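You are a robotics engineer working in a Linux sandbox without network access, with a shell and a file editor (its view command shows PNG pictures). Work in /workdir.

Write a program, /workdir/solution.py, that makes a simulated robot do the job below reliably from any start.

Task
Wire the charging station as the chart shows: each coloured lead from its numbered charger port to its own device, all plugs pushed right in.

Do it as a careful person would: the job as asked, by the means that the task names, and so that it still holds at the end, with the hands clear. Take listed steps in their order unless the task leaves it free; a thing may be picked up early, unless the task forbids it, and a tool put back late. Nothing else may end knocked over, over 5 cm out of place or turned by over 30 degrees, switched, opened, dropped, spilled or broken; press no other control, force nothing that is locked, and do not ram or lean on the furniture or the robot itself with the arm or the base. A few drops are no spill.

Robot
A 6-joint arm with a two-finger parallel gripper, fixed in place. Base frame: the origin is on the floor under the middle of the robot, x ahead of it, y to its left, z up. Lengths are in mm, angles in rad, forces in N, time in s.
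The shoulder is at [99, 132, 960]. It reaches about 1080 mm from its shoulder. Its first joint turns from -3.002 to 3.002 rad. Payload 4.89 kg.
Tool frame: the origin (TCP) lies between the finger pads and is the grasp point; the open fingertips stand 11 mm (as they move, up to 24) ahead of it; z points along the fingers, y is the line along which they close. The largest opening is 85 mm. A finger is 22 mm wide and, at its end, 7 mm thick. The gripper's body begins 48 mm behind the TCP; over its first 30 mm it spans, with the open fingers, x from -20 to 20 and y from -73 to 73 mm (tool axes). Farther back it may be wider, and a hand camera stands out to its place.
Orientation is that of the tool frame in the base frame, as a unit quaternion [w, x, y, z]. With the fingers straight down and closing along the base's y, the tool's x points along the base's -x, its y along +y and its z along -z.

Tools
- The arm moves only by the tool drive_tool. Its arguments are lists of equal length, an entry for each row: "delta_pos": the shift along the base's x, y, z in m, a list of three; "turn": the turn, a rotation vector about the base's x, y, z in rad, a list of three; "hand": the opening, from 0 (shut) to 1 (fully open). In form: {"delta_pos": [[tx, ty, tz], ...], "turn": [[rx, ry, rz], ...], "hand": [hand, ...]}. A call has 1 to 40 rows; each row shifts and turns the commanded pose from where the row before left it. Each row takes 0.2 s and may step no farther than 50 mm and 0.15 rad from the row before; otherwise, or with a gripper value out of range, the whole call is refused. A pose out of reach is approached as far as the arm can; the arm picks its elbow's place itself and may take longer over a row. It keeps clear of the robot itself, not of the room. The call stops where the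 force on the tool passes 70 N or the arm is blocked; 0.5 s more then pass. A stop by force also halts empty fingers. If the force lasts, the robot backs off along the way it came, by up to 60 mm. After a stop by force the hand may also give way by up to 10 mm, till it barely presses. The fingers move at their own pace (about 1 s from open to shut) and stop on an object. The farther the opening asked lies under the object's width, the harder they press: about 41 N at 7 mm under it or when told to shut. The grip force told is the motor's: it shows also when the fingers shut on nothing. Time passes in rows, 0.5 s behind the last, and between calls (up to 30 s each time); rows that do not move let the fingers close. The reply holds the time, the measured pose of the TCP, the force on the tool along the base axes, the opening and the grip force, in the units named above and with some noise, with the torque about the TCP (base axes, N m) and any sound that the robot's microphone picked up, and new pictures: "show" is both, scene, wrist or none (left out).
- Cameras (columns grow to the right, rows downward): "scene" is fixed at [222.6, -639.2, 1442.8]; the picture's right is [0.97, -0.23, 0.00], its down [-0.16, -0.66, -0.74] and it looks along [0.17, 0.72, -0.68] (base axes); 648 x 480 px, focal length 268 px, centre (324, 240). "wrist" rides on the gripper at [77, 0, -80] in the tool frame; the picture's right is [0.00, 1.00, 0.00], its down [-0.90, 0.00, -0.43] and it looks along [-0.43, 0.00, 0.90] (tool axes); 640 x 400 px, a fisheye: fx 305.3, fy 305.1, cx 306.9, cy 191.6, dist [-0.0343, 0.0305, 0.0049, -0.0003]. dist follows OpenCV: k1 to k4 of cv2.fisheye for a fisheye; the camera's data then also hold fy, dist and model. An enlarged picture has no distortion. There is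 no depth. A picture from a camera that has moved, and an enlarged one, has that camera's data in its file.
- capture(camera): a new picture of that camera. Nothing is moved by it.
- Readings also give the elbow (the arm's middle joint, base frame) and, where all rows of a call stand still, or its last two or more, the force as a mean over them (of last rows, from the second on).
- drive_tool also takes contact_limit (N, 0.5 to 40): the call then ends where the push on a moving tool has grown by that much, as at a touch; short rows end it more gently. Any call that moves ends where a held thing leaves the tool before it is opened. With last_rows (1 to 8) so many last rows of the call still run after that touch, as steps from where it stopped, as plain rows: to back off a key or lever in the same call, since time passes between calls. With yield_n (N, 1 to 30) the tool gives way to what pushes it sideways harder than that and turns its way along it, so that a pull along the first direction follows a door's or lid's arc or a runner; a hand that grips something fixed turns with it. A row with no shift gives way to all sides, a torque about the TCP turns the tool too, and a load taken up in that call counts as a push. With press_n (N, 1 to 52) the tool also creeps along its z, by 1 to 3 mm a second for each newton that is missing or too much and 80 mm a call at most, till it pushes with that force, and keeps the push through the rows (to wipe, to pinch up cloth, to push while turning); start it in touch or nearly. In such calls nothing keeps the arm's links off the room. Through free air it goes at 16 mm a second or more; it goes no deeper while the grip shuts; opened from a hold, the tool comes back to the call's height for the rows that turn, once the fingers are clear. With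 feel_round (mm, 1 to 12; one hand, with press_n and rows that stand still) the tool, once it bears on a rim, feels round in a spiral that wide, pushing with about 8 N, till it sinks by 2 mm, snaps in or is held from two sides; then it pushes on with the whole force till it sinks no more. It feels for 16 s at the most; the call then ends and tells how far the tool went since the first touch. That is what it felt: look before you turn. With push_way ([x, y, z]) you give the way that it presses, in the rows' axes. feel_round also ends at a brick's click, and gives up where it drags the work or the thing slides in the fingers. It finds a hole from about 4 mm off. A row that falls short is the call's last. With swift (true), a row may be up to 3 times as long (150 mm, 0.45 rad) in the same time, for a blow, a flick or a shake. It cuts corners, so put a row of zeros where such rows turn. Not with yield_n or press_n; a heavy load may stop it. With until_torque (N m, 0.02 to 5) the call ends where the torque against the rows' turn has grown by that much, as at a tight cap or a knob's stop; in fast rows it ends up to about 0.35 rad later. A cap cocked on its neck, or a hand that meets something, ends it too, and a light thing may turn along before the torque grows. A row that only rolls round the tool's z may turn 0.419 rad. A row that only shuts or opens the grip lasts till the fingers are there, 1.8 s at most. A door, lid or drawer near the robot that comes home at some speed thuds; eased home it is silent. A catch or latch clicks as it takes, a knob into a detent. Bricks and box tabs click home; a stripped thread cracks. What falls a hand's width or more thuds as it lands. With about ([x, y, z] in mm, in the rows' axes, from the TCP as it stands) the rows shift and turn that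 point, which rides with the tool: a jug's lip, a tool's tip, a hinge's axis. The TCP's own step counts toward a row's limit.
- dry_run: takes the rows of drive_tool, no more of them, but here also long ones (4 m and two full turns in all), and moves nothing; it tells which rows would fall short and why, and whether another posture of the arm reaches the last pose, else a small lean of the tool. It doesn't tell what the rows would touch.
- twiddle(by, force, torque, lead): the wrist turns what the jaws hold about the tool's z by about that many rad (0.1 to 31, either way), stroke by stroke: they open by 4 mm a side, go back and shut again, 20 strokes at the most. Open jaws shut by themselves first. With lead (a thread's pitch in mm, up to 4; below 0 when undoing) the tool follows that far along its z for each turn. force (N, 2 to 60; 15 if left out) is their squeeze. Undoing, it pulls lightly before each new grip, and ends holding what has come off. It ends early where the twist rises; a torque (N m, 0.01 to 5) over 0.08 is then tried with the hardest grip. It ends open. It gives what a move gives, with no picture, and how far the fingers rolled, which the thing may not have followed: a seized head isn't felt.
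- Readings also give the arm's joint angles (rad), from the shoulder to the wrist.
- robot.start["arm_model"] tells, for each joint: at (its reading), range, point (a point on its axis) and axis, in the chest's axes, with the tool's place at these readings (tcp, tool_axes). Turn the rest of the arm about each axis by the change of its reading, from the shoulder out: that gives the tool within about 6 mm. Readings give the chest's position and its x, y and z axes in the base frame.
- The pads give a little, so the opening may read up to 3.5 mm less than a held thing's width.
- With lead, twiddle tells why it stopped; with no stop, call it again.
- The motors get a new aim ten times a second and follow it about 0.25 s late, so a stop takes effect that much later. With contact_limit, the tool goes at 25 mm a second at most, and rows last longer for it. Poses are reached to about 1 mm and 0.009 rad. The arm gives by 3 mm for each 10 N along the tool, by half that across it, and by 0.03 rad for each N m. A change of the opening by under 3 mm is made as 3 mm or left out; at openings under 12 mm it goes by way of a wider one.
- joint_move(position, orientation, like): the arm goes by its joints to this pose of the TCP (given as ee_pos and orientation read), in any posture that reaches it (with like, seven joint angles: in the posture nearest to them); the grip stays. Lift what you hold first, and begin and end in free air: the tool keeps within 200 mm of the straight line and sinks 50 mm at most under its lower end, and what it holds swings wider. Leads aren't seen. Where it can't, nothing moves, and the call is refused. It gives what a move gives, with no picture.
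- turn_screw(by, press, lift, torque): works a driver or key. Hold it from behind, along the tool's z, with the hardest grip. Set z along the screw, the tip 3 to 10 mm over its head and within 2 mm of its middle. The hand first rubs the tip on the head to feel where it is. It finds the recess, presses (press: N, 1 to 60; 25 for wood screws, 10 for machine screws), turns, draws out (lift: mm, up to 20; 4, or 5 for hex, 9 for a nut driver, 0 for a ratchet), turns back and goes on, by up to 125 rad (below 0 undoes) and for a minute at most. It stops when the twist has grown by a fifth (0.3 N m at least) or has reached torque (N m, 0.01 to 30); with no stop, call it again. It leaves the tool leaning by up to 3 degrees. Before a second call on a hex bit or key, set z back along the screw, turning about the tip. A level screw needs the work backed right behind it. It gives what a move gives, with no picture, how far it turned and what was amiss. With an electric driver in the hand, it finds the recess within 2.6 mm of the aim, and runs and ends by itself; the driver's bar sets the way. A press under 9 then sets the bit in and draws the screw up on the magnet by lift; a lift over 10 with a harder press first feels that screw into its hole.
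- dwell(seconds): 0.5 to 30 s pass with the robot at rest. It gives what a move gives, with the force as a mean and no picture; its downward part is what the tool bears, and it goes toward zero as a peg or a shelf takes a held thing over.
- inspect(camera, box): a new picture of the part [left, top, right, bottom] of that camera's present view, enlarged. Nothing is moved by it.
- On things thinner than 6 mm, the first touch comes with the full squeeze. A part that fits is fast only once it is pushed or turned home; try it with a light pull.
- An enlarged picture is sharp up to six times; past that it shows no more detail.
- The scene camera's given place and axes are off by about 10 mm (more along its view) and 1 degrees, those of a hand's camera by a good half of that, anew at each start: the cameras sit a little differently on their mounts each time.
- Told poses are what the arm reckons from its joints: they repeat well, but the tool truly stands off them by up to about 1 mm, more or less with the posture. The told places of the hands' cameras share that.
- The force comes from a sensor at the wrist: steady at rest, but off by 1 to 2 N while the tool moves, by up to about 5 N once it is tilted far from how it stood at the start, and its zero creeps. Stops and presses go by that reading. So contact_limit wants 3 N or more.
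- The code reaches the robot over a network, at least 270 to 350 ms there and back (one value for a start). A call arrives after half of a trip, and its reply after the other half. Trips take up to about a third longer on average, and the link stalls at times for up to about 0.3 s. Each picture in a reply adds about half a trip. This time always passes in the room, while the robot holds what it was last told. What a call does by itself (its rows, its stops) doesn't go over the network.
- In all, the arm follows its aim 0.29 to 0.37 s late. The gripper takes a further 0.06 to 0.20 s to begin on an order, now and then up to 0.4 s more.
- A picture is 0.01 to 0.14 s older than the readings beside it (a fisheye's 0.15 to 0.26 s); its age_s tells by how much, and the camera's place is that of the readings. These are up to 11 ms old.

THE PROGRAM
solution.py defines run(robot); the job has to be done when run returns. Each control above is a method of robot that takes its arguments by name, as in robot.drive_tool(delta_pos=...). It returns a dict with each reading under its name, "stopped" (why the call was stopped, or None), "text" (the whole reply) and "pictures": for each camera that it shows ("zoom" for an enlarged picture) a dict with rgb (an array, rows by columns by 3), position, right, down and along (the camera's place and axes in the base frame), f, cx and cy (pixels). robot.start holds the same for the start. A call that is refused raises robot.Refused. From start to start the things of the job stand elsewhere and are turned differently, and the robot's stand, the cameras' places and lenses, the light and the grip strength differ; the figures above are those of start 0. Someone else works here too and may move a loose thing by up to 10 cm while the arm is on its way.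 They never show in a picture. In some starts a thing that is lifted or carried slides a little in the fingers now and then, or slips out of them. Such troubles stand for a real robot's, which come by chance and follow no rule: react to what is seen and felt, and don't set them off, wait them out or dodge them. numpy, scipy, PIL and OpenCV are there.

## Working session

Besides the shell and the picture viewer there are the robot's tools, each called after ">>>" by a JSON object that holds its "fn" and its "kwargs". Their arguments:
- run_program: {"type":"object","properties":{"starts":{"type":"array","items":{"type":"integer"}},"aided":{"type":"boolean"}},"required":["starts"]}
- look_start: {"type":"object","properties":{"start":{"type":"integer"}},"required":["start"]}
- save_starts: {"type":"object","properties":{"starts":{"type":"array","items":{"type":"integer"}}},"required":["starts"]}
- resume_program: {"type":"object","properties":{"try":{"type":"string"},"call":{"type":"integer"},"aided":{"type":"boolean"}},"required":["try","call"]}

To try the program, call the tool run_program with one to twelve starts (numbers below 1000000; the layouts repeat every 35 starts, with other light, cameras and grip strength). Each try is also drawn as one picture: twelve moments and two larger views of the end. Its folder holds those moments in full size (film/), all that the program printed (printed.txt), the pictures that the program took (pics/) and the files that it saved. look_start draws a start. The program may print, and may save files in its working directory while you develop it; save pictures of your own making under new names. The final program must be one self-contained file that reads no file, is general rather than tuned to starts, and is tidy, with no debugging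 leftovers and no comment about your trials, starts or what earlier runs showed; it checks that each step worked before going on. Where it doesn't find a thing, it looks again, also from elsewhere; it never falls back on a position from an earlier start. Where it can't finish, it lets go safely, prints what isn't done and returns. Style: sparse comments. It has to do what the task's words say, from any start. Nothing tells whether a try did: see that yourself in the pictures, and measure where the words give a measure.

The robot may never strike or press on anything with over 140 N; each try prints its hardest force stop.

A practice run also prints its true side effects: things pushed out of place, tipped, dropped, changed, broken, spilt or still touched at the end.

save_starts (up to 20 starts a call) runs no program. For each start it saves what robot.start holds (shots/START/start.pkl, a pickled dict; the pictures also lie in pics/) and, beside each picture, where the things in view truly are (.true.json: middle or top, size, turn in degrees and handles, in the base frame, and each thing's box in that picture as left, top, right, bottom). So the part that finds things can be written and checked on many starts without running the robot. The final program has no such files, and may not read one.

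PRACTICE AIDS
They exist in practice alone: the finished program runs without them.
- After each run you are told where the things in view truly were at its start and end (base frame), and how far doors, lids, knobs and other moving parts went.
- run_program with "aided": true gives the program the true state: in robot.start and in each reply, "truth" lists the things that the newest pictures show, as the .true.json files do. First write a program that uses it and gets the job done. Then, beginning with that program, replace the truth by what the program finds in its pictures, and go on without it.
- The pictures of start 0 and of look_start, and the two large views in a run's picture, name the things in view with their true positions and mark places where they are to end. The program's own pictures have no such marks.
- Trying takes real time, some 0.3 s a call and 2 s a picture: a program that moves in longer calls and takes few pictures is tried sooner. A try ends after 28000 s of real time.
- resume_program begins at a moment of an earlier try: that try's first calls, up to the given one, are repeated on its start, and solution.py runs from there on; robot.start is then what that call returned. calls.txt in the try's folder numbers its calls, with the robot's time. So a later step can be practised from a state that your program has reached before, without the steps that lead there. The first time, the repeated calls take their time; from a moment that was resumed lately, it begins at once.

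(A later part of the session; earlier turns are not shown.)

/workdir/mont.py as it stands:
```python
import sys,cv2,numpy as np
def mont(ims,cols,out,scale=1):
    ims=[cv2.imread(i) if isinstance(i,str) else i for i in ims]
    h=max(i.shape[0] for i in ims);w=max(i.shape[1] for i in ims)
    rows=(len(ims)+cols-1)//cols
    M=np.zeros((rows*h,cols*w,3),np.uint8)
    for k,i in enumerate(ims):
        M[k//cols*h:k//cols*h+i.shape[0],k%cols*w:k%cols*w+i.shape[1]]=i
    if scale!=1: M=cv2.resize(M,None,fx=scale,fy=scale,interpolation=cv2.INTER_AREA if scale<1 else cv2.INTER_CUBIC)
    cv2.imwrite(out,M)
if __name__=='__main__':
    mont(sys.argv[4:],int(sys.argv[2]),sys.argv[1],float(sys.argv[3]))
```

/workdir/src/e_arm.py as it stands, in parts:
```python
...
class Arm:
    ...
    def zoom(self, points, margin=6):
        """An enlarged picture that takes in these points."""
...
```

>>> {"fn": "run_program", "kwargs": {"starts": [3500,7002,10504,14005,17508,21009,24510,28011,31512,35013,38514,42015]}}

```text
start 3500: the program ran to its end; ended at 418 s after 243 calls; force stops 0; side effects: none; picture: runs/020_start3500/film.png
truly, at the start (base frame, mm): red lead middle [753.0, 42.0, 743.0]; red wide plug middle [793.0, -101.0, 745.0], turned -141.0 degrees; red round plug middle [886.0, -26.0, 746.0], turned -141.0 degrees; blue lead middle [672.0, -104.0, 743.0]; blue wide plug middle [706.0, -249.0, 745.0], turned -143.0 degrees; blue narrow plug middle [801.0, -176.0, 745.0], turned -143.0 degrees; yellow lead middle [464.0, -283.0, 743.0]; yellow wide plug middle [599.0, -345.0, 745.0], turned -138.0 degrees; yellow narrow plug middle [509.0, -424.0, 745.0], turned -138.0 degrees; green lead middle [660.0, -195.0, 743.0]; green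 wide plug middle [797.0, -253.0, 745.0], turned -137.0 degrees; green round plug middle [709.0, -335.0, 746.0], turned -137.0 degrees
truly, at the end (base frame, mm): red lead middle [865.0, -63.0, 752.0]; red wide plug middle [845.0, -251.0, 768.0], turned -135.0 degrees; red round plug middle [1051.0, -47.0, 768.0], turned -135.0 degrees; blue lead middle [809.0, -100.0, 752.0]; blue wide plug middle [874.0, -223.0, 768.0], turned -135.0 degrees; blue narrow plug middle [954.0, -141.0, 768.0], turned -135.0 degrees; yellow lead middle [610.0, -309.0, 752.0]; yellow wide plug middle [789.0, -308.0, 768.0], turned -135.0 degrees; yellow narrow plug middle [611.0, -484.0, 768.0], turned -135.0 degrees; green lead middle [707.0, -220.0, 751.0]; green wide plug middle [817.0, -280.0, 768.0], turned -135.0 degrees; green round plug middle [707.0, -390.0, 768.0], turned -135.0 degrees; face brush middle [1022.0, -210.0, 819.0], turned -135.0 degrees
All leads are plugged in.

start 7002: the program ran to its end; ended at 496 s after 271 calls; force stops 0; side effects: none; picture: runs/020_start7002/film.png
truly, at the start (base frame, mm): red lead middle [832.0, 88.0, 743.0]; red wide plug middle [894.0, -47.0, 745.0], turned -131.0 degrees; red round plug middle [974.0, 43.0, 746.0], turned -131.0 degrees; blue lead middle [720.0, -42.0, 743.0]; blue wide plug middle [767.0, -183.0, 745.0], turned -137.0 degrees; blue narrow plug middle [855.0, -101.0, 745.0], turned -137.0 degrees; yellow lead middle [608.0, -220.0, 743.0]; yellow wide plug middle [718.0, -318.0, 745.0], turned -154.0 degrees; yellow narrow plug middle [610.0, -369.0, 745.0], turned -155.0 degrees; green lead middle [665.0, -98.0, 743.0]; green wide plug middle [806.0, -146.0, 745.0], turned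 -130.0 degrees
truly, at the end (base frame, mm): red lead middle [862.0, -66.0, 752.0]; red wide plug middle [845.0, -252.0, 768.0], turned -135.0 degrees; red round plug middle [1051.0, -47.0, 768.0], turned -135.0 degrees; blue lead middle [796.0, -131.0, 752.0]; blue wide plug middle [874.0, -223.0, 768.0], turned -135.0 degrees; blue narrow plug middle [954.0, -141.0, 768.0], turned -135.0 degrees; yellow lead middle [610.0, -309.0, 752.0]; yellow wide plug middle [789.0, -308.0, 768.0], turned -135.0 degrees; yellow narrow plug middle [611.0, -484.0, 768.0], turned -135.0 degrees; green lead middle [675.0, -234.0, 753.0]; green wide plug middle [817.0, -280.0, 768.0], turned -135.0 degrees; green round plug middle [708.0, -390.0, 768.0], turned -135.0 degrees; face brush middle [1022.0, -210.0, 819.0], turned -135.0 degrees
All leads are plugged in.

start 10504: the program ran to its end; ended at 436 s after 238 calls; force stops 0; side effects: none; picture: runs/020_start10504/film.png
truly, at the start (base frame, mm): red lead middle [875.0, 129.0, 743.0]; red wide plug middle [956.0, 4.0, 745.0], turned -123.0 degrees; red round plug middle [1022.0, 104.0, 746.0], turned -123.0 degrees; blue lead middle [747.0, -17.0, 743.0]; blue wide plug middle [817.0, -148.0, 745.0], turned -128.0 degrees; blue narrow plug middle [890.0, -53.0, 745.0], turned -128.0 degrees; yellow lead middle [491.0, -188.0, 743.0]; yellow wide plug middle [618.0, -264.0, 745.0], turned -145.0 degrees; yellow narrow plug middle [520.0, -333.0, 745.0], turned -145.0 degrees; green lead middle [600.0, -83.0, 743.0]; green wide plug middle [734.0, -147.0, 745.0], turned -139.0 degrees; green round plug middle [644.0, -225.0, 746.0], turned -139.0 degrees
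truly, at the end (base frame, mm): red lead middle [865.0, 8.0, 754.0]; red wide plug middle [845.0, -181.0, 768.0], turned -135.0 degrees; red round plug middle [1051.0, 24.0, 768.0], turned -135.0 degrees; blue lead middle [814.0, -22.0, 751.0]; blue wide plug middle [874.0, -152.0, 768.0], turned -135.0 degrees; blue narrow plug middle [954.0, -70.0, 768.0], turned -135.0 degrees; yellow lead middle [613.0, -235.0, 753.0]; yellow wide plug middle [789.0, -237.0, 768.0], turned -135.0 degrees; yellow narrow plug middle [611.0, -413.0, 768.0], turned -135.0 degrees; green lead middle [673.0, -165.0, 751.0]; green wide plug middle [817.0, -209.0, 768.0], turned -135.0 degrees; green round plug middle [708.0, -319.0, 768.0], turned -135.0 degrees; face brush middle [1022.0, -139.0, 819.0], turned -135.0 degrees
All leads are plugged in.

start 14005: the program ran to its end; ended at 555 s after 302 calls; force stops 0; side effects: none; picture: runs/020_start14005/film.png
truly, at the start (base frame, mm): red lead middle [789.0, 26.0, 743.0]; red wide plug middle [807.0, -122.0, 745.0], turned -149.0 degrees; red round plug middle [910.0, -61.0, 746.0], turned -149.0 degrees; blue lead middle [588.0, -187.0, 743.0]; blue wide plug middle [674.0, -308.0, 745.0], turned -122.0 degrees; yellow lead middle [429.0, -369.0, 743.0]; yellow wide plug middle [574.0, -405.0, 745.0], turned -128.0 degrees; yellow narrow plug middle [499.0, -500.0, 745.0], turned -128.0 degrees; green lead middle [525.0, -139.0, 743.0]; green wide plug middle [656.0, -206.0, 745.0], turned -140.0 degrees; electric toothbrush middle [538.0, -623.0, 890.0], turned -135.0 degrees
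truly, at the end (base frame, mm): red lead middle [721.0, -136.0, 754.0]; red wide plug middle [704.0, -322.0, 768.0], turned -135.0 degrees; red round plug middle [909.0, -117.0, 768.0], turned -135.0 degrees; blue lead middle [673.0, -163.0, 751.0]; blue wide plug middle [732.0, -294.0, 768.0], turned -135.0 degrees; blue narrow plug middle [813.0, -211.0, 768.0], turned -135.0 degrees; yellow lead middle [469.0, -380.0, 752.0]; yellow wide plug middle [648.0, -379.0, 768.0], turned -135.0 degrees; yellow narrow plug middle [470.0, -554.0, 768.0], turned -135.0 degrees; green lead middle [523.0, -314.0, 752.0]; green wide plug middle [676.0, -350.0, 768.0], turned -135.0 degrees; green round plug middle [566.0, -460.0, 768.0], turned -135.0 degrees; face brush middle [881.0, -280.0, 819.0], turned -135.0 degrees
All leads are plugged in.

start 17508: the program ran to its end; ended at 596 s after 317 calls; force stops 0; side effects: none; picture: runs/020_start17508/film.png
truly, at the start (base frame, mm): red lead middle [857.0, 72.0, 743.0]; red wide plug middle [845.0, -77.0, 745.0], turned -161.0 degrees; red round plug middle [958.0, -38.0, 746.0], turned -161.0 degrees; blue lead middle [614.0, -140.0, 743.0]; blue wide plug middle [660.0, -292.0, 745.0], turned -142.0 degrees; blue narrow plug middle [750.0, -185.0, 745.0], turned -135.0 degrees; yellow lead middle [447.0, -398.0, 743.0]; yellow wide plug middle [593.0, -428.0, 745.0], turned -125.0 degrees; yellow narrow plug middle [522.0, -525.0, 745.0], turned -125.0 degrees; green lead middle [633.0, -207.0, 743.0]; green wide plug middle [755.0, -291.0, 745.0], turned -143.0 degrees; green round plug middle [653.0, -354.0, 746.0], turned -143.0 degrees
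truly, at the end (base frame, mm): red lead middle [827.0, -101.0, 752.0]; red wide plug middle [810.0, -287.0, 768.0], turned -135.0 degrees; red round plug middle [1015.0, -82.0, 767.0], turned -135.0 degrees; blue lead middle [788.0, -118.0, 752.0]; blue wide plug middle [838.0, -258.0, 768.0], turned -135.0 degrees; blue narrow plug middle [919.0, -176.0, 768.0], turned -135.0 degrees; yellow lead middle [574.0, -345.0, 753.0]; yellow wide plug middle [753.0, -344.0, 768.0], turned -135.0 degrees; yellow narrow plug middle [576.0, -519.0, 768.0], turned -135.0 degrees; green lead middle [635.0, -273.0, 751.0]; green wide plug middle [782.0, -315.0, 768.0], turned -135.0 degrees; green round plug middle [672.0, -425.0, 768.0], turned -135.0 degrees; face brush middle [987.0, -245.0, 819.0], turned -135.0 degrees
All leads are plugged in.

start 21009: the program ran to its end; ended at 454 s after 262 calls; force stops 0; side effects: none; picture: runs/020_start21009/film.png
truly, at the start (base frame, mm): red lead middle [740.0, -114.0, 743.0]; red wide plug middle [852.0, -212.0, 745.0], turned -107.0 degrees; red round plug middle [888.0, -97.0, 746.0], turned -107.0 degrees; blue lead middle [642.0, -215.0, 743.0]; blue wide plug middle [713.0, -346.0, 745.0], turned -132.0 degrees; blue narrow plug middle [784.0, -250.0, 745.0], turned -127.0 degrees; yellow lead middle [514.0, -302.0, 743.0]; yellow wide plug middle [612.0, -399.0, 745.0], turned -164.0 degrees; yellow narrow plug middle [505.0, -461.0, 745.0], turned -164.0 degrees; green lead middle [647.0, -274.0, 743.0]; green wide plug middle [783.0, -343.0, 745.0], turned -139.0 degrees; green round plug middle [686.0, -411.0, 746.0], turned -140.0 degrees
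truly, at the end (base frame, mm): red lead middle [863.0, -136.0, 751.0]; red wide plug middle [845.0, -322.0, 768.0], turned -135.0 degrees; red round plug middle [1050.0, -117.0, 767.0], turned -135.0 degrees; blue lead middle [821.0, -155.0, 753.0]; blue wide plug middle [874.0, -294.0, 768.0], turned -135.0 degrees; blue narrow plug middle [954.0, -212.0, 768.0], turned -135.0 degrees; yellow lead middle [613.0, -377.0, 753.0]; yellow wide plug middle [789.0, -379.0, 768.0], turned -135.0 degrees; yellow narrow plug middle [611.0, -555.0, 768.0], turned -135.0 degrees; green lead middle [673.0, -307.0, 752.0]; green wide plug middle [817.0, -350.0, 768.0], turned -135.0 degrees; green round plug middle [708.0, -460.0, 768.0], turned -135.0 degrees; face brush middle [1022.0, -280.0, 819.0], turned -135.0 degrees
All leads are plugged in.

start 24510: the program ran to its end; ended at 435 s after 245 calls; force stops 0; side effects: none; picture: runs/020_start24510/film.png
truly, at the start (base frame, mm): red lead middle [797.0, 179.0, 742.0]; red wide plug middle [794.0, 31.0, 745.0], turned -157.0 degrees; red round plug middle [905.0, 77.0, 746.0], turned -157.0 degrees; blue lead middle [555.0, -134.0, 743.0]; blue wide plug middle [669.0, -241.0, 745.0], turned -111.0 degrees; blue narrow plug middle [697.0, -113.0, 745.0], turned -107.0 degrees; yellow lead middle [403.0, -316.0, 743.0]; yellow wide plug middle [552.0, -319.0, 745.0], turned -115.0 degrees; yellow narrow plug middle [501.0, -427.0, 745.0], turned -115.0 degrees; green lead middle [554.0, -142.0, 744.0]; green wide plug middle [694.0, -169.0, 745.0], turned -130.0 degrees; green round plug middle [626.0, -282.0, 746.0], turned -130.0 degrees; electric toothbrush middle [644.0, -517.0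, 890.0], turned -135.0 degrees; face brush middle [987.0, -174.0, 819.0], turned -135.0 degrees
truly, at the end (base frame, mm): red lead middle [829.0, -28.0, 752.0]; red wide plug middle [810.0, -216.0, 768.0], turned -135.0 degrees; red round plug middle [1015.0, -11.0, 768.0], turned -135.0 degrees; blue lead middle [760.0, -102.0, 752.0]; blue wide plug middle [838.0, -188.0, 768.0], turned -135.0 degrees; blue narrow plug middle [919.0, -106.0, 768.0], turned -135.0 degrees; yellow lead middle [623.0, -256.0, 753.0]; yellow wide plug middle [754.0, -273.0, 768.0], turned -135.0 degrees; yellow narrow plug middle [576.0, -448.0, 768.0], turned -136.0 degrees; green lead middle [681.0, -183.0, 753.0]; green wide plug middle [782.0, -244.0, 768.0], turned -135.0 degrees; green round plug middle [672.0, -354.0, 768.0], turned -135.0 degrees; face brush middle [987.0, -174.0, 819.0], turned -135.0 degrees
All leads are plugged in.

start 28011: the program ran to its end; ended at 436 s after 242 calls; force stops 0; side effects: none; picture: runs/020_start28011/film.png
truly, at the start (base frame, mm): red lead middle [776.0, 10.0, 743.0]; red wide plug middle [753.0, -138.0, 745.0], turned -162.0 degrees; red round plug middle [870.0, -106.0, 746.0], turned -163.0 degrees; blue lead middle [699.0, -93.0, 743.0]; blue wide plug middle [757.0, -231.0, 745.0], turned -133.0 degrees; blue narrow plug middle [838.0, -140.0, 745.0], turned -141.0 degrees; yellow lead middle [382.0, -369.0, 743.0]; yellow wide plug middle [531.0, -370.0, 745.0], turned -114.0 degrees; yellow narrow plug middle [480.0, -479.0, 745.0], turned -114.0 degrees; green lead middle [533.0, -182.0, 743.0]; green wide plug middle [676.0, -222.0, 745.0], turned -129.0 degrees; green round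 plug middle [600.0, -315.0, 746.0], turned -129.0 degrees
truly, at the end (base frame, mm): red lead middle [794.0, -63.0, 753.0]; red wide plug middle [775.0, -251.0, 768.0], turned -135.0 degrees; red round plug middle [980.0, -46.0, 767.0], turned -135.0 degrees; blue lead middle [740.0, -97.0, 751.0]; blue wide plug middle [803.0, -223.0, 768.0], turned -135.0 degrees; blue narrow plug middle [883.0, -141.0, 768.0], turned -135.0 degrees; yellow lead middle [543.0, -305.0, 753.0]; yellow wide plug middle [718.0, -308.0, 768.0], turned -135.0 degrees; yellow narrow plug middle [541.0, -484.0, 768.0], turned -135.0 degrees; green lead middle [586.0, -253.0, 751.0]; green wide plug middle [746.0, -280.0, 768.0], turned -135.0 degrees; green round plug middle [637.0, -389.0, 768.0], turned -135.0 degrees; face brush middle [952.0, -209.0, 819.0], turned -135.0 degrees
All leads are plugged in.

start 31512: the program ran to its end; ended at 400 s after 231 calls; force stops 0; side effects: none; picture: runs/020_start31512/film.png
truly, at the start (base frame, mm): red lead middle [729.0, 71.0, 741.0]; red wide plug middle [751.0, -76.0, 745.0], turned -147.0 degrees; red round plug middle [853.0, -11.0, 746.0], turned -147.0 degrees; blue lead middle [668.0, -95.0, 743.0]; blue wide plug middle [705.0, -239.0, 745.0], turned -141.0 degrees; blue narrow plug middle [798.0, -164.0, 745.0], turned -142.0 degrees; yellow lead middle [433.0, -324.0, 743.0]; yellow wide plug middle [582.0, -330.0, 745.0], turned -116.0 degrees; yellow narrow plug middle [527.0, -437.0, 745.0], turned -116.0 degrees; green lead middle [612.0, -196.0, 743.0]; green wide plug middle [760.0, -227.0, 745.0], turned -126.0 degrees; green round plug middle [683.0, -326.0, 746.0], turned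 -129.0 degrees
truly, at the end (base frame, mm): red lead middle [865.0, -63.0, 752.0]; red wide plug middle [846.0, -251.0, 768.0], turned -135.0 degrees; red round plug middle [1050.0, -47.0, 768.0], turned -135.0 degrees; blue lead middle [813.0, -95.0, 753.0]; blue wide plug middle [874.0, -223.0, 768.0], turned -135.0 degrees; blue narrow plug middle [954.0, -141.0, 768.0], turned -135.0 degrees; yellow lead middle [610.0, -309.0, 752.0]; yellow wide plug middle [789.0, -308.0, 768.0], turned -135.0 degrees; yellow narrow plug middle [611.0, -484.0, 768.0], turned -135.0 degrees; green lead middle [712.0, -219.0, 752.0]; green wide plug middle [817.0, -279.0, 768.0], turned -135.0 degrees; green round plug middle [708.0, -389.0, 768.0], turned -135.0 degrees; face brush middle [1022.0, -209.0, 819.0], turned -135.0 degrees
All leads are plugged in.

start 35013: the program ran to its end; ended at 413 s after 233 calls; force stops 0; side effects: none; picture: runs/020_start35013/film.png
truly, at the start (base frame, mm): red lead middle [813.0, 98.0, 743.0]; red wide plug middle [902.0, -22.0, 745.0], turned -120.0 degrees; red round plug middle [961.0, 83.0, 746.0], turned -120.0 degrees; blue lead middle [700.0, 4.0, 743.0]; blue wide plug middle [751.0, -136.0, 745.0], turned -136.0 degrees; blue narrow plug middle [837.0, -52.0, 745.0], turned -136.0 degrees; yellow lead middle [476.0, -289.0, 743.0]; yellow wide plug middle [614.0, -345.0, 745.0], turned -136.0 degrees; yellow narrow plug middle [528.0, -428.0, 745.0], turned -136.0 degrees; green lead middle [584.0, -175.0, 743.0]; green wide plug middle [730.0, -204.0, 745.0], turned -125.0 degrees; green round plug middle [661.0, -302.0, 746.0], turned -125.0 degrees
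truly, at the end (base frame, mm): red lead middle [829.0, -28.0, 754.0]; red wide plug middle [810.0, -216.0, 768.0], turned -135.0 degrees; red round plug middle [1015.0, -11.0, 768.0], turned -135.0 degrees; blue lead middle [779.0, -58.0, 751.0]; blue wide plug middle [838.0, -188.0, 768.0], turned -135.0 degrees; blue narrow plug middle [919.0, -106.0, 768.0], turned -135.0 degrees; yellow lead middle [575.0, -273.0, 753.0]; yellow wide plug middle [754.0, -273.0, 768.0], turned -135.0 degrees; yellow narrow plug middle [576.0, -449.0, 768.0], turned -135.0 degrees; green lead middle [638.0, -200.0, 751.0]; green wide plug middle [782.0, -244.0, 768.0], turned -135.0 degrees; green round plug middle [672.0, -354.0, 768.0], turned -135.0 degrees; face brush middle [987.0, -174.0, 819.0], turned -135.0 degrees
All leads are plugged in.

start 38514: the program ran to its end; ended at 394 s after 235 calls; force stops 0; side effects: none; picture: runs/020_start38514/film.png
truly, at the start (base frame, mm): red lead middle [671.0, 31.0, 743.0]; red wide plug middle [736.0, -103.0, 745.0], turned -130.0 degrees; red round plug middle [814.0, -12.0, 746.0], turned -130.0 degrees; blue lead middle [665.0, -43.0, 743.0]; blue wide plug middle [730.0, -176.0, 745.0], turned -127.0 degrees; blue narrow plug middle [807.0, -84.0, 745.0], turned -130.0 degrees; yellow lead middle [402.0, -267.0, 743.0]; yellow wide plug middle [545.0, -308.0, 745.0], turned -130.0 degrees; yellow narrow plug middle [467.0, -400.0, 745.0], turned -130.0 degrees; green lead middle [525.0, -27.0, 743.0]; green wide plug middle [657.0, -67.0, 746.0], turned -140.0 degrees; green round plug middle [577.0, -185.0, 746.0], turned -142.0 degrees; electric toothbrush middle [573.0, -517.0,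 890.0], turned -135.0 degrees
truly, at the end (base frame, mm): red lead middle [759.0, -28.0, 754.0]; red wide plug middle [739.0, -216.0, 768.0], turned -135.0 degrees; red round plug middle [944.0, -11.0, 768.0], turned -135.0 degrees; blue lead middle [705.0, -61.0, 751.0]; blue wide plug middle [768.0, -188.0, 768.0], turned -135.0 degrees; blue narrow plug middle [848.0, -105.0, 768.0], turned -135.0 degrees; yellow lead middle [504.0, -274.0, 752.0]; yellow wide plug middle [683.0, -273.0, 768.0], turned -135.0 degrees; yellow narrow plug middle [505.0, -448.0, 768.0], turned -135.0 degrees; green lead middle [557.0, -209.0, 753.0]; green wide plug middle [711.0, -244.0, 768.0], turned -135.0 degrees; green round plug middle [602.0, -354.0, 768.0], turned -135.0 degrees; face brush middle [916.0, -174.0, 819.0], turned -135.0 degrees
All leads are plugged in.

start 42015: the program ran to its end; ended at 500 s after 282 calls; force stops 0; side effects: none; picture: runs/020_start42015/film.png
truly, at the start (base frame, mm): red lead middle [825.0, -3.0, 743.0]; red wide plug middle [959.0, -78.0, 745.0], turned -99.0 degrees; red round plug middle [961.0, 43.0, 746.0], turned -98.0 degrees; blue lead middle [793.0, -42.0, 743.0]; blue wide plug middle [814.0, -186.0, 745.0], turned -149.0 degrees; blue narrow plug middle [917.0, -127.0, 746.0], turned -145.0 degrees; yellow lead middle [492.0, -195.0, 743.0]; yellow wide plug middle [641.0, -210.0, 745.0], turned -120.0 degrees; yellow narrow plug middle [579.0, -313.0, 745.0], turned -120.0 degrees; green lead middle [620.0, -184.0, 743.0]; green wide plug middle [763.0, -224.0, 745.0], turned -129.0 degrees; green round plug middle [687.0, -317.0, 746.0], turned -129.0 degrees
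truly, at the end (base frame, mm): red lead middle [868.0, -62.0, 753.0]; red wide plug middle [845.0, -251.0, 768.0], turned -135.0 degrees; red round plug middle [1051.0, -47.0, 768.0], turned -135.0 degrees; blue lead middle [809.0, -126.0, 753.0]; blue wide plug middle [874.0, -223.0, 768.0], turned -135.0 degrees; blue narrow plug middle [954.0, -141.0, 768.0], turned -135.0 degrees; yellow lead middle [611.0, -308.0, 753.0]; yellow wide plug middle [789.0, -308.0, 768.0], turned -135.0 degrees; yellow narrow plug middle [611.0, -484.0, 768.0], turned -135.0 degrees; green lead middle [673.0, -235.0, 751.0]; green wide plug middle [817.0, -280.0, 768.0], turned -135.0 degrees; green round plug middle [708.0, -390.0, 768.0], turned -135.0 degrees; face brush middle [1022.0, -210.0, 819.0], turned -135.0 degrees
All leads are plugged in.
```

>>> {"fn": "run_program", "kwargs": {"starts": [350016,385017,420018,455019,490020,525021,560022,595024,630025,665027,700028,735008]}}

```text
start 350016: the program ran to its end; ended at 589 s after 346 calls; force stops 0; side effects: none; picture: runs/021_start350016/film.png
truly, at the start (base frame, mm): red lead middle [796.0, -12.0, 744.0]; red wide plug middle [872.0, -144.0, 745.0], turned -125.0 degrees; red round plug middle [942.0, -37.0, 746.0], turned -125.0 degrees; blue lead middle [791.0, -18.0, 743.0]; blue wide plug middle [804.0, -165.0, 745.0], turned -146.0 degrees; blue narrow plug middle [927.0, -95.0, 745.0], turned -141.0 degrees; yellow lead middle [588.0, -104.0, 742.0]; yellow wide plug middle [721.0, -170.0, 745.0], turned -141.0 degrees; yellow narrow plug middle [628.0, -246.0, 745.0], turned -140.0 degrees; green lead middle [676.0, -119.0, 743.0]; green wide plug middle [803.0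, -202.0, 745.0], turned -148.0 degrees; green round plug middle [699.0, -261.0, 746.0], turned -148.0 degrees
truly, at the end (base frame, mm): red lead middle [907.0, -30.0, 752.0]; red wide plug middle [881.0, -216.0, 767.0], turned -135.0 degrees; red round plug middle [1086.0, -11.0, 767.0], turned -134.0 degrees; blue lead middle [884.0, -32.0, 753.0]; blue wide plug middle [909.0, -187.0, 767.0], turned -135.0 degrees; blue narrow plug middle [990.0, -105.0, 768.0], turned -135.0 degrees; yellow lead middle [646.0, -273.0, 752.0]; yellow wide plug middle [824.0, -272.0, 768.0], turned -135.0 degrees; yellow narrow plug middle [646.0, -449.0, 768.0], turned -135.0 degrees; green lead middle [699.0, -208.0, 753.0]; green wide plug middle [853.0, -244.0, 768.0], turned -135.0 degrees; green round plug middle [743.0, -354.0, 768.0], turned -135.0 degrees; face brush middle [1058.0, -174.0, 819.0], turned -135.0 degrees
All leads are plugged in.

start 385017: the program ran to its end; ended at 430 s after 234 calls; force stops 0; side effects: none; picture: runs/021_start385017/film.png
truly, at the start (base frame, mm): red lead middle [788.0, 51.0, 743.0]; red wide plug middle [870.0, -73.0, 745.0], turned -123.0 degrees; blue lead middle [684.0, -76.0, 743.0]; yellow lead middle [545.0, -261.0, 743.0]; yellow wide plug middle [678.0, -332.0, 745.0], turned -140.0 degrees; yellow narrow plug middle [579.0, -402.0, 745.0], turned -139.0 degrees; green lead middle [588.0, -231.0, 743.0]; green wide plug middle [725.0, -289.0, 745.0], turned -138.0 degrees; green round plug middle [636.0, -370.0, 746.0], turned -138.0 degrees; electric toothbrush middle [644.0, -588.0, 890.0], turned -135.0 degrees
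truly, at the end (base frame, mm): red lead middle [830.0, -98.0, 754.0]; red wide plug middle [810.0, -287.0, 768.0], turned -135.0 degrees; red round plug middle [1015.0, -82.0, 768.0], turned -135.0 degrees; blue lead middle [775.0, -132.0, 751.0]; blue wide plug middle [838.0, -258.0, 768.0], turned -135.0 degrees; blue narrow plug middle [919.0, -176.0, 768.0], turned -135.0 degrees; yellow lead middle [574.0, -345.0, 753.0]; yellow wide plug middle [753.0, -343.0, 768.0], turned -135.0 degrees; yellow narrow plug middle [576.0, -519.0, 768.0], turned -135.0 degrees; green lead middle [630.0, -278.0, 751.0]; green wide plug middle [782.0, -315.0, 768.0], turned -135.0 degrees; green round plug middle [672.0, -425.0, 768.0], turned -135.0 degrees; face brush middle [987.0, -245.0, 819.0], turned -135.0 degrees
All leads are plugged in.

start 420018: the program ran to its end; ended at 425 s after 247 calls; force stops 0; side effects: none; picture: runs/021_start420018/film.png
truly, at the start (base frame, mm): red lead middle [609.0, -41.0, 743.0]; red wide plug middle [699.0, -160.0, 745.0], turned -121.0 degrees; red round plug middle [756.0, -54.0, 746.0], turned -119.0 degrees; blue lead middle [643.0, -88.0, 743.0]; blue wide plug middle [681.0, -220.0, 745.0], turned -130.0 degrees; blue narrow plug middle [786.0, -153.0, 745.0], turned -138.0 degrees; yellow lead middle [384.0, -330.0, 743.0]; yellow wide plug middle [514.0, -397.0, 745.0], turned -143.0 degrees; yellow narrow plug middle [422.0, -474.0, 745.0], turned -142.0 degrees; green lead middle [474.0, -251.0, 743.0]; green wide plug middle [620.0, -227.0, 745.0], turned -104.0 degrees; green round plug middle [590.0, -343.0, 746.0], turned -104.0 degrees; electric toothbrush middle [573.0, -588.0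, 890.0], turned -135.0 degrees
truly, at the end (base frame, mm): red lead middle [759.0, -98.0, 754.0]; red wide plug middle [739.0, -287.0, 768.0], turned -135.0 degrees; red round plug middle [945.0, -82.0, 768.0], turned -135.0 degrees; blue lead middle [710.0, -126.0, 751.0]; blue wide plug middle [768.0, -258.0, 768.0], turned -135.0 degrees; blue narrow plug middle [848.0, -176.0, 768.0], turned -135.0 degrees; yellow lead middle [507.0, -342.0, 752.0]; yellow wide plug middle [683.0, -343.0, 768.0], turned -135.0 degrees; yellow narrow plug middle [505.0, -519.0, 768.0], turned -135.0 degrees; green lead middle [557.0, -280.0, 752.0]; green wide plug middle [711.0, -315.0, 768.0], turned -135.0 degrees; green round plug middle [601.0, -425.0, 768.0], turned -135.0 degrees; face brush middle [916.0, -245.0, 819.0], turned -135.0 degrees
All leads are plugged in.

start 455019: the program ran to its end; ended at 407 s after 235 calls; force stops 0; side effects: none; picture: runs/021_start455019/film.png
truly, at the start (base frame, mm): red lead middle [892.0, 4.0, 743.0]; red wide plug middle [903.0, -145.0, 745.0], turned -152.0 degrees; red round plug middle [1009.0, -88.0, 746.0], turned -152.0 degrees; blue lead middle [718.0, -126.0, 743.0]; blue wide plug middle [749.0, -271.0, 745.0], turned -144.0 degrees; blue narrow plug middle [846.0, -200.0, 745.0], turned -144.0 degrees; yellow lead middle [467.0, -435.0, 743.0]; yellow wide plug middle [606.0, -489.0, 745.0], turned -135.0 degrees; yellow narrow plug middle [520.0, -573.0, 745.0], turned -135.0 degrees; green lead middle [608.0, -313.0, 743.0]; green wide plug middle [750.0, -357.0, 745.0], turned -131.0 degrees; green round plug middle [671.0, -448.0, 746.0], turned -131.0 degrees
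truly, at the end (base frame, mm): red lead middle [829.0, -169.0, 754.0]; red wide plug middle [810.0, -357.0, 768.0], turned -135.0 degrees; red round plug middle [1015.0, -153.0, 768.0], turned -135.0 degrees; blue lead middle [789.0, -189.0, 751.0]; blue wide plug middle [838.0, -329.0, 768.0], turned -135.0 degrees; blue narrow plug middle [919.0, -247.0, 768.0], turned -135.0 degrees; yellow lead middle [578.0, -412.0, 753.0]; yellow wide plug middle [753.0, -414.0, 768.0], turned -135.0 degrees; yellow narrow plug middle [576.0, -590.0, 768.0], turned -135.0 degrees; green lead middle [636.0, -343.0, 752.0]; green wide plug middle [782.0, -386.0, 768.0], turned -135.0 degrees; green round plug middle [672.0, -496.0, 768.0], turned -135.0 degrees; face brush middle [987.0, -315.0, 819.0], turned -135.0 degrees
All leads are plugged in.

start 490020: the program ran to its end; ended at 466 s after 265 calls; force stops 0; side effects: none; picture: runs/021_start490020/film.png
truly, at the start (base frame, mm): red lead middle [740.0, -10.0, 743.0]; red wide plug middle [773.0, -155.0, 745.0], turned -143.0 degrees; red round plug middle [869.0, -84.0, 746.0], turned -143.0 degrees; blue lead middle [559.0, -153.0, 743.0]; blue wide plug middle [539.0, -300.0, 745.0], turned -160.0 degrees; blue narrow plug middle [663.0, -264.0, 745.0], turned -160.0 degrees; yellow lead middle [444.0, -334.0, 743.0]; yellow wide plug middle [584.0, -382.0, 745.0], turned -133.0 degrees; yellow narrow plug middle [502.0, -469.0, 745.0], turned -133.0 degrees; green lead middle [460.0, -246.0, 744.0]; green wide plug middle [603.0, -292.0, 745.0], turned -135.0 degrees; green round plug middle [520.0, -380.0, 746.0], turned -133.0 degrees; electric toothbrush middle [538.0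, -623.0, 890.0], turned -135.0 degrees
truly, at the end (base frame, mm): red lead middle [722.0, -135.0, 752.0]; red wide plug middle [704.0, -322.0, 768.0], turned -135.0 degrees; red round plug middle [909.0, -117.0, 767.0], turned -135.0 degrees; blue lead middle [667.0, -172.0, 752.0]; blue wide plug middle [732.0, -294.0, 768.0], turned -135.0 degrees; blue narrow plug middle [813.0, -211.0, 768.0], turned -135.0 degrees; yellow lead middle [469.0, -380.0, 751.0]; yellow wide plug middle [647.0, -379.0, 768.0], turned -135.0 degrees; yellow narrow plug middle [470.0, -554.0, 768.0], turned -135.0 degrees; green lead middle [561.0, -291.0, 754.0]; green wide plug middle [676.0, -350.0, 768.0], turned -135.0 degrees; green round plug middle [566.0, -460.0, 768.0], turned -135.0 degrees; face brush middle [881.0, -280.0, 819.0], turned -135.0 degrees
All leads are plugged in.

start 525021: the program ran to its end; ended at 431 s after 239 calls; force stops 0; side effects: none; picture: runs/021_start525021/film.png
truly, at the start (base frame, mm): red lead middle [696.0, -143.0, 743.0]; red wide plug middle [801.0, -243.0, 745.0], turned -114.0 degrees; red round plug middle [847.0, -136.0, 746.0], turned -110.0 degrees; blue lead middle [726.0, -182.0, 743.0]; blue wide plug middle [773.0, -321.0, 745.0], turned -136.0 degrees; blue narrow plug middle [863.0, -241.0, 745.0], turned -139.0 degrees; yellow lead middle [461.0, -451.0, 743.0]; yellow wide plug middle [607.0, -475.0, 745.0], turned -123.0 degrees; yellow narrow plug middle [540.0, -575.0, 745.0], turned -123.0 degrees; green lead middle [604.0, -316.0, 743.0]; green wide plug middle [746.0, -359.0, 745.0], turned -131.0 degrees; green round plug middle [668.0, -450.0, 746.0], turned -131.0 degrees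; electric toothbrush middle [644.0, -658.0, 890.0], turned -135.0 degrees
truly, at the end (base frame, mm): red lead middle [830.0, -169.0, 753.0]; red wide plug middle [810.0, -357.0, 768.0], turned -135.0 degrees; red round plug middle [1015.0, -153.0, 768.0], turned -135.0 degrees; blue lead middle [781.0, -196.0, 751.0]; blue wide plug middle [838.0, -329.0, 768.0], turned -135.0 degrees; blue narrow plug middle [919.0, -247.0, 767.0], turned -135.0 degrees; yellow lead middle [575.0, -415.0, 753.0]; yellow wide plug middle [754.0, -414.0, 768.0], turned -135.0 degrees; yellow narrow plug middle [576.0, -590.0, 768.0], turned -135.0 degrees; green lead middle [627.0, -352.0, 752.0]; green wide plug middle [782.0, -386.0, 768.0], turned -135.0 degrees; green round plug middle [672.0, -495.0, 768.0], turned -135.0 degrees; face brush middle [987.0, -315.0, 819.0], turned -135.0 degrees
All leads are plugged in.

start 560022: the program ran to its end; ended at 415 s after 240 calls; force stops 0; side effects: none; picture: runs/021_start560022/film.png
truly, at the start (base frame, mm): red lead middle [823.0, 126.0, 743.0]; red wide plug middle [897.0, -3.0, 745.0], turned -126.0 degrees; red round plug middle [968.0, 94.0, 746.0], turned -126.0 degrees; blue lead middle [649.0, -19.0, 743.0]; blue wide plug middle [744.0, -146.0, 745.0], turned -110.0 degrees; blue narrow plug middle [783.0, -32.0, 745.0], turned -110.0 degrees; yellow lead middle [479.0, -222.0, 743.0]; yellow wide plug middle [618.0, -275.0, 745.0], turned -135.0 degrees; yellow narrow plug middle [532.0, -359.0, 745.0], turned -135.0 degrees; green lead middle [530.0, -72.0, 743.0]; green wide plug middle [671.0, -117.0, 745.0], turned -132.0 degrees; green round plug middle [592.0, -207.0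, 746.0], turned -132.0 degrees
truly, at the end (base frame, mm): red lead middle [794.0, 8.0, 754.0]; red wide plug middle [775.0, -181.0, 768.0], turned -135.0 degrees; red round plug middle [980.0, 24.0, 768.0], turned -135.0 degrees; blue lead middle [754.0, -11.0, 751.0]; blue wide plug middle [803.0, -152.0, 768.0], turned -135.0 degrees; blue narrow plug middle [883.0, -70.0, 768.0], turned -135.0 degrees; yellow lead middle [541.0, -237.0, 753.0]; yellow wide plug middle [718.0, -237.0, 768.0], turned -135.0 degrees; yellow narrow plug middle [541.0, -413.0, 768.0], turned -135.0 degrees; green lead middle [589.0, -179.0, 752.0]; green wide plug middle [746.0, -209.0, 768.0], turned -135.0 degrees; green round plug middle [637.0, -319.0, 768.0], turned -135.0 degrees; face brush middle [952.0, -139.0, 819.0], turned -135.0 degrees
All leads are plugged in.

start 595024: the program ran to its end; ended at 409 s after 233 calls; force stops 0; side effects: none; picture: runs/021_start595024/film.png
truly, at the start (base frame, mm): red lead middle [891.0, 132.0, 743.0]; red wide plug middle [926.0, -12.0, 745.0], turned -142.0 degrees; red round plug middle [1021.0, 61.0, 746.0], turned -142.0 degrees; blue lead middle [724.0, 4.0, 743.0]; blue wide plug middle [718.0, -143.0, 745.0], turned -154.0 degrees; blue narrow plug middle [830.0, -99.0, 745.0], turned -158.0 degrees; yellow lead middle [446.0, -186.0, 742.0]; yellow wide plug middle [576.0, -257.0, 745.0], turned -142.0 degrees; yellow narrow plug middle [481.0, -330.0, 745.0], turned -142.0 degrees; green lead middle [641.0, -60.0, 743.0]; green wide plug middle [781.0, -112.0, 745.0], turned -136.0 degrees; green round plug middle [697.0, -197.0, 746.0], turned -135.0 degrees
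truly, at the end (base frame, mm): red lead middle [830.0, -28.0, 753.0]; red wide plug middle [810.0, -216.0, 768.0], turned -135.0 degrees; red round plug middle [1015.0, -11.0, 768.0], turned -135.0 degrees; blue lead middle [792.0, -44.0, 751.0]; blue wide plug middle [838.0, -188.0, 768.0], turned -135.0 degrees; blue narrow plug middle [919.0, -105.0, 768.0], turned -135.0 degrees; yellow lead middle [579.0, -270.0, 753.0]; yellow wide plug middle [753.0, -272.0, 768.0], turned -135.0 degrees; yellow narrow plug middle [576.0, -449.0, 768.0], turned -135.0 degrees; green lead middle [630.0, -207.0, 752.0]; green wide plug middle [782.0, -244.0, 768.0], turned -135.0 degrees; green round plug middle [672.0, -354.0, 768.0], turned -135.0 degrees; face brush middle [987.0, -174.0, 819.0], turned -135.0 degrees
All leads are plugged in.

start 630025: the program ran to its end; ended at 431 s after 245 calls; force stops 0; side effects: none; picture: runs/021_start630025/film.png
truly, at the start (base frame, mm): red lead middle [657.0, -37.0, 744.0]; red wide plug middle [761.0, -141.0, 746.0], turned -115.0 degrees; red round plug middle [805.0, -40.0, 746.0], turned -111.0 degrees; blue lead middle [707.0, -58.0, 743.0]; blue wide plug middle [743.0, -202.0, 745.0], turned -138.0 degrees; blue narrow plug middle [838.0, -127.0, 745.0], turned -143.0 degrees; yellow lead middle [523.0, -110.0, 743.0]; yellow wide plug middle [614.0, -228.0, 745.0], turned -164.0 degrees; yellow narrow plug middle [497.0, -254.0, 746.0], turned -169.0 degrees; green lead middle [537.0, -153.0, 745.0]; green wide plug middle [678.0, -193.0, 745.0], turned -138.0 degrees; green round plug middle [601.0, -290.0, 746.0], turned -129.0 degrees; electric toothbrush middle [609.0, -552.0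, 890.0], turned -135.0 degrees
truly, at the end (base frame, mm): red lead middle [794.0, -63.0, 754.0]; red wide plug middle [775.0, -251.0, 768.0], turned -135.0 degrees; red round plug middle [980.0, -46.0, 768.0], turned -135.0 degrees; blue lead middle [753.0, -83.0, 751.0]; blue wide plug middle [803.0, -223.0, 768.0], turned -135.0 degrees; blue narrow plug middle [883.0, -141.0, 768.0], turned -135.0 degrees; yellow lead middle [541.0, -307.0, 753.0]; yellow wide plug middle [718.0, -308.0, 768.0], turned -135.0 degrees; yellow narrow plug middle [540.0, -484.0, 768.0], turned -136.0 degrees; green lead middle [589.0, -249.0, 752.0]; green wide plug middle [746.0, -280.0, 768.0], turned -135.0 degrees; green round plug middle [637.0, -389.0, 768.0], turned -135.0 degrees; face brush middle [952.0, -209.0, 819.0], turned -135.0 degrees
All leads are plugged in.

start 665027: the program ran to its end; ended at 448 s after 265 calls; force stops 0; side effects: none; picture: runs/021_start665027/film.png
truly, at the start (base frame, mm): red lead middle [832.0, 120.0, 743.0]; red wide plug middle [871.0, -23.0, 745.0], turned -141.0 degrees; red round plug middle [964.0, 52.0, 746.0], turned -141.0 degrees; blue lead middle [626.0, -44.0, 744.0]; blue wide plug middle [679.0, -193.0, 745.0], turned -111.0 degrees; blue narrow plug middle [722.0, -80.0, 745.0], turned -111.0 degrees; yellow lead middle [453.0, -139.0, 743.0]; yellow wide plug middle [597.0, -167.0, 745.0], turned -121.0 degrees; yellow narrow plug middle [531.0, -267.0, 745.0], turned -123.0 degrees; green lead middle [491.0, -147.0, 743.0]; green wide plug middle [637.0, -137.0, 745.0], turned -112.0 degrees; green round plug middle [599.0, -252.0, 746.0], turned -109.0 degrees; electric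 toothbrush middle [609.0, -482.0, 890.0], turned -135.0 degrees
truly, at the end (base frame, mm): red lead middle [794.0, 7.0, 752.0]; red wide plug middle [775.0, -181.0, 768.0], turned -135.0 degrees; red round plug middle [980.0, 24.0, 768.0], turned -135.0 degrees; blue lead middle [803.0, 2.0, 753.0]; blue wide plug middle [803.0, -152.0, 768.0], turned -135.0 degrees; blue narrow plug middle [883.0, -70.0, 767.0], turned -135.0 degrees; yellow lead middle [538.0, -239.0, 752.0]; yellow wide plug middle [718.0, -238.0, 768.0], turned -135.0 degrees; yellow narrow plug middle [540.0, -413.0, 768.0], turned -135.0 degrees; green lead middle [598.0, -169.0, 752.0]; green wide plug middle [746.0, -209.0, 768.0], turned -135.0 degrees; green round plug middle [637.0, -319.0, 768.0], turned -135.0 degrees; face brush middle [952.0, -139.0, 819.0], turned -135.0 degrees
All leads are plugged in.

start 700028: the program ran to its end; ended at 403 s after 236 calls; force stops 0; side effects: none; picture: runs/021_start700028/film.png
truly, at the start (base frame, mm): red lead middle [699.0, 33.0, 743.0]; red wide plug middle [757.0, -104.0, 745.0], turned -133.0 degrees; red round plug middle [839.0, -17.0, 746.0], turned -133.0 degrees; blue lead middle [590.0, -176.0, 743.0]; blue wide plug middle [697.0, -280.0, 745.0], turned -114.0 degrees; blue narrow plug middle [736.0, -167.0, 745.0], turned -108.0 degrees; yellow lead middle [364.0, -313.0, 743.0]; yellow wide plug middle [475.0, -412.0, 745.0], turned -155.0 degrees; yellow narrow plug middle [366.0, -461.0, 745.0], turned -155.0 degrees; green lead middle [489.0, -257.0, 744.0]; green wide plug middle [619.0, -303.0, 745.0], turned -134.0 degrees; green round plug middle [557.0, -396.0, 746.0], turned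 -135.0 degrees; electric toothbrush middle [538.0, -623.0, 890.0], turned -135.0 degrees
truly, at the end (base frame, mm): red lead middle [723.0, -134.0, 754.0]; red wide plug middle [704.0, -322.0, 768.0], turned -135.0 degrees; red round plug middle [909.0, -117.0, 768.0], turned -135.0 degrees; blue lead middle [658.0, -187.0, 752.0]; blue wide plug middle [732.0, -294.0, 768.0], turned -135.0 degrees; blue narrow plug middle [813.0, -212.0, 768.0], turned -135.0 degrees; yellow lead middle [472.0, -376.0, 753.0]; yellow wide plug middle [647.0, -379.0, 768.0], turned -135.0 degrees; yellow narrow plug middle [470.0, -555.0, 768.0], turned -135.0 degrees; green lead middle [549.0, -296.0, 752.0]; green wide plug middle [676.0, -351.0, 768.0], turned -135.0 degrees; green round plug middle [566.0, -460.0, 768.0], turned -135.0 degrees; face brush middle [881.0, -280.0, 819.0], turned -135.0 degrees
All leads are plugged in.

start 735008: the program ran to its end; ended at 411 s after 238 calls; force stops 0; side effects: none; picture: runs/021_start735008/film.png
truly, at the start (base frame, mm): red lead middle [857.0, 72.0, 743.0]; red wide plug middle [845.0, -76.0, 745.0], turned -161.0 degrees; red round plug middle [958.0, -38.0, 746.0], turned -161.0 degrees; blue lead middle [614.0, -140.0, 743.0]; blue wide plug middle [660.0, -292.0, 745.0], turned -142.0 degrees; blue narrow plug middle [750.0, -185.0, 745.0], turned -135.0 degrees; yellow lead middle [447.0, -398.0, 743.0]; yellow wide plug middle [593.0, -428.0, 745.0], turned -125.0 degrees; yellow narrow plug middle [522.0, -525.0, 745.0], turned -125.0 degrees; green lead middle [633.0, -207.0, 743.0]; green wide plug middle [755.0, -291.0, 745.0], turned -143.0 degrees; green round plug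 middle [653.0, -354.0, 746.0], turned -143.0 degrees
truly, at the end (base frame, mm): red lead middle [830.0, -98.0, 753.0]; red wide plug middle [810.0, -287.0, 768.0], turned -135.0 degrees; red round plug middle [1015.0, -82.0, 768.0], turned -135.0 degrees; blue lead middle [776.0, -131.0, 752.0]; blue wide plug middle [838.0, -258.0, 768.0], turned -135.0 degrees; blue narrow plug middle [919.0, -176.0, 768.0], turned -135.0 degrees; yellow lead middle [575.0, -344.0, 753.0]; yellow wide plug middle [754.0, -343.0, 768.0], turned -135.0 degrees; yellow narrow plug middle [576.0, -519.0, 768.0], turned -135.0 degrees; green lead middle [637.0, -271.0, 751.0]; green wide plug middle [782.0, -315.0, 768.0], turned -135.0 degrees; green round plug middle [672.0, -425.0, 768.0], turned -135.0 degrees; face brush middle [987.0, -245.0, 819.0], turned -135.0 degrees
All leads are plugged in.
```

```bash
cd /workdir && md5sum solution.py final_019.py runs/021_start735008/solution.py runs/019_start58/solution.py && grep -c "DEV\|pickle\|open(" solution.py; sed -n '1,3p;30,50p' runs/021_start350016/calls.txt | cut -c1-260; cat runs/021_start350016/printed.txt; grep -il "thud\|left the\|slip" runs/019_*/calls.txt runs/020_*/calls.txt runs/021_*/calls.txt
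```

```text
5be5d5c05fada8ede6edc9613c727e7e  solution.py
5be5d5c05fada8ede6edc9613c727e7e  final_019.py
5be5d5c05fada8ede6edc9613c727e7e  runs/021_start735008/solution.py
5be5d5c05fada8ede6edc9613c727e7e  runs/019_start58/solution.py
0
1 1.2 s drive_tool
2 3.4 s drive_tool
3 3.7 s capture
30 49.1 s inspect
31 49.6 s inspect
32 57.8 s drive_tool
33 58.1 s inspect
34 61.2 s drive_tool
35 62.3 s drive_tool
36 63.9 s drive_tool
37 65.9 s drive_tool
38 67.8 s drive_tool
39 68.1 s inspect
40 70.2 s drive_tool
41 71.6 s drive_tool
42 73.0 s drive_tool
43 74.3 s drive_tool
44 75.7 s drive_tool
45 76.0 s inspect
46 77.7 s drive_tool
47 81.2 s drive_tool
48 82.9 s drive_tool
49 84.5 s drive_tool
50 85.6 s drive_tool
All leads are plugged in.
```

View /workdir/runs/021_start350016/film.png

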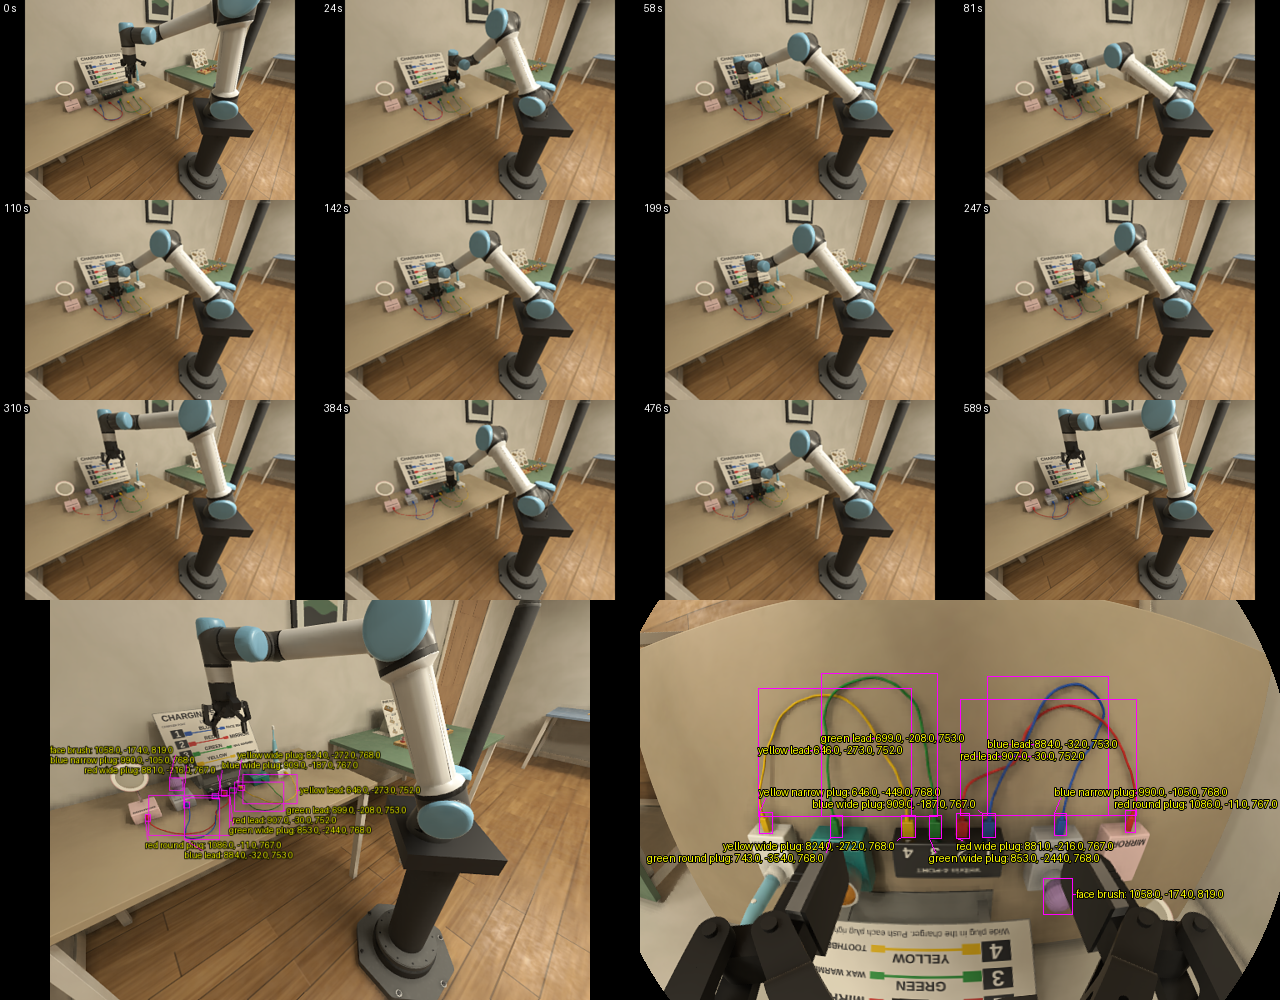

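```bash
cd /workdir && python3 - <<'EOF'
import glob,re,cv2
from mont import mont
for d in sorted(glob.glob('runs/019_*')+glob.glob('runs/020_*')+glob.glob('runs/021_*')):
    c=[l.split()[3] for l in open(d+'/calls.txt') if len(l.split())>3]
    s=''.join('i' if x=='inspect' else 'd' for x in c)
    print(d[5:],len(c),'extra handlings',len(re.findall('ii',s))-9, end=' | ')
fs=sorted(glob.glob('runs/021_start350016/pics/*zoom.png'))[9:]
ims=[]
for f in fs:
    im=cv2.imread(f); k=180/max(im.shape[:2]); im=cv2.resize(im,None,fx=k,fy=k,interpolation=cv2.INTER_AREA)
    cv2.putText(im,f.split('/')[-1][:3],(2,12),0,.45,(255,255,255),1); ims.append(im)
print(len(ims)); mont(ims,10,'v/a.png')
EOF
```

```text
019_start58 233 extra handlings 0 | 019_start61 243 extra handlings 0 | 019_start64 235 extra handlings 0 | 019_start65 289 extra handlings 1 | 019_start66 237 extra handlings 0 | 019_start67 272 extra handlings 0 | 019_start68 246 extra handlings 0 | 019_start69 262 extra handlings 1 | 019_start71 233 extra handlings 0 | 019_start73 259 extra handlings 1 | 019_start76 270 extra handlings 1 | 019_start77 234 extra handlings 0 | 020_start10504 238 extra handlings 0 | 020_start14005 302 extra handlings 2 | 020_start17508 317 extra handlings 3 | 020_start21009 262 extra handlings 0 | 020_start24510 245 extra handlings 0 | 020_start28011 242 extra handlings 0 | 020_start31512 231 extra handlings 0 | 020_start3500 243 extra handlings 0 | 020_start35013 233 extra handlings 0 | 020_start38514 235 extra handlings 0 | 020_start42015 282 extra handlings 2 | 020_start7002 271 extra handlings 1 | 021_start350016 346 extra handlings 4 | 021_start385017 234 extra handlings 0 | 021_start420018 247 extra handlings 0 | 021_start455019 235 extra handlings 0 | 021_start490020 265 extra handlings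 0 | 021_start525021 239 extra handlings 0 | 021_start560022 240 extra handlings 0 | 021_start595024 233 extra handlings 0 | 021_start630025 245 extra handlings 0 | 021_start665027 265 extra handlings 0 | 021_start700028 236 extra handlings 0 | 021_start735008 238 extra handlings 0 | 89
```

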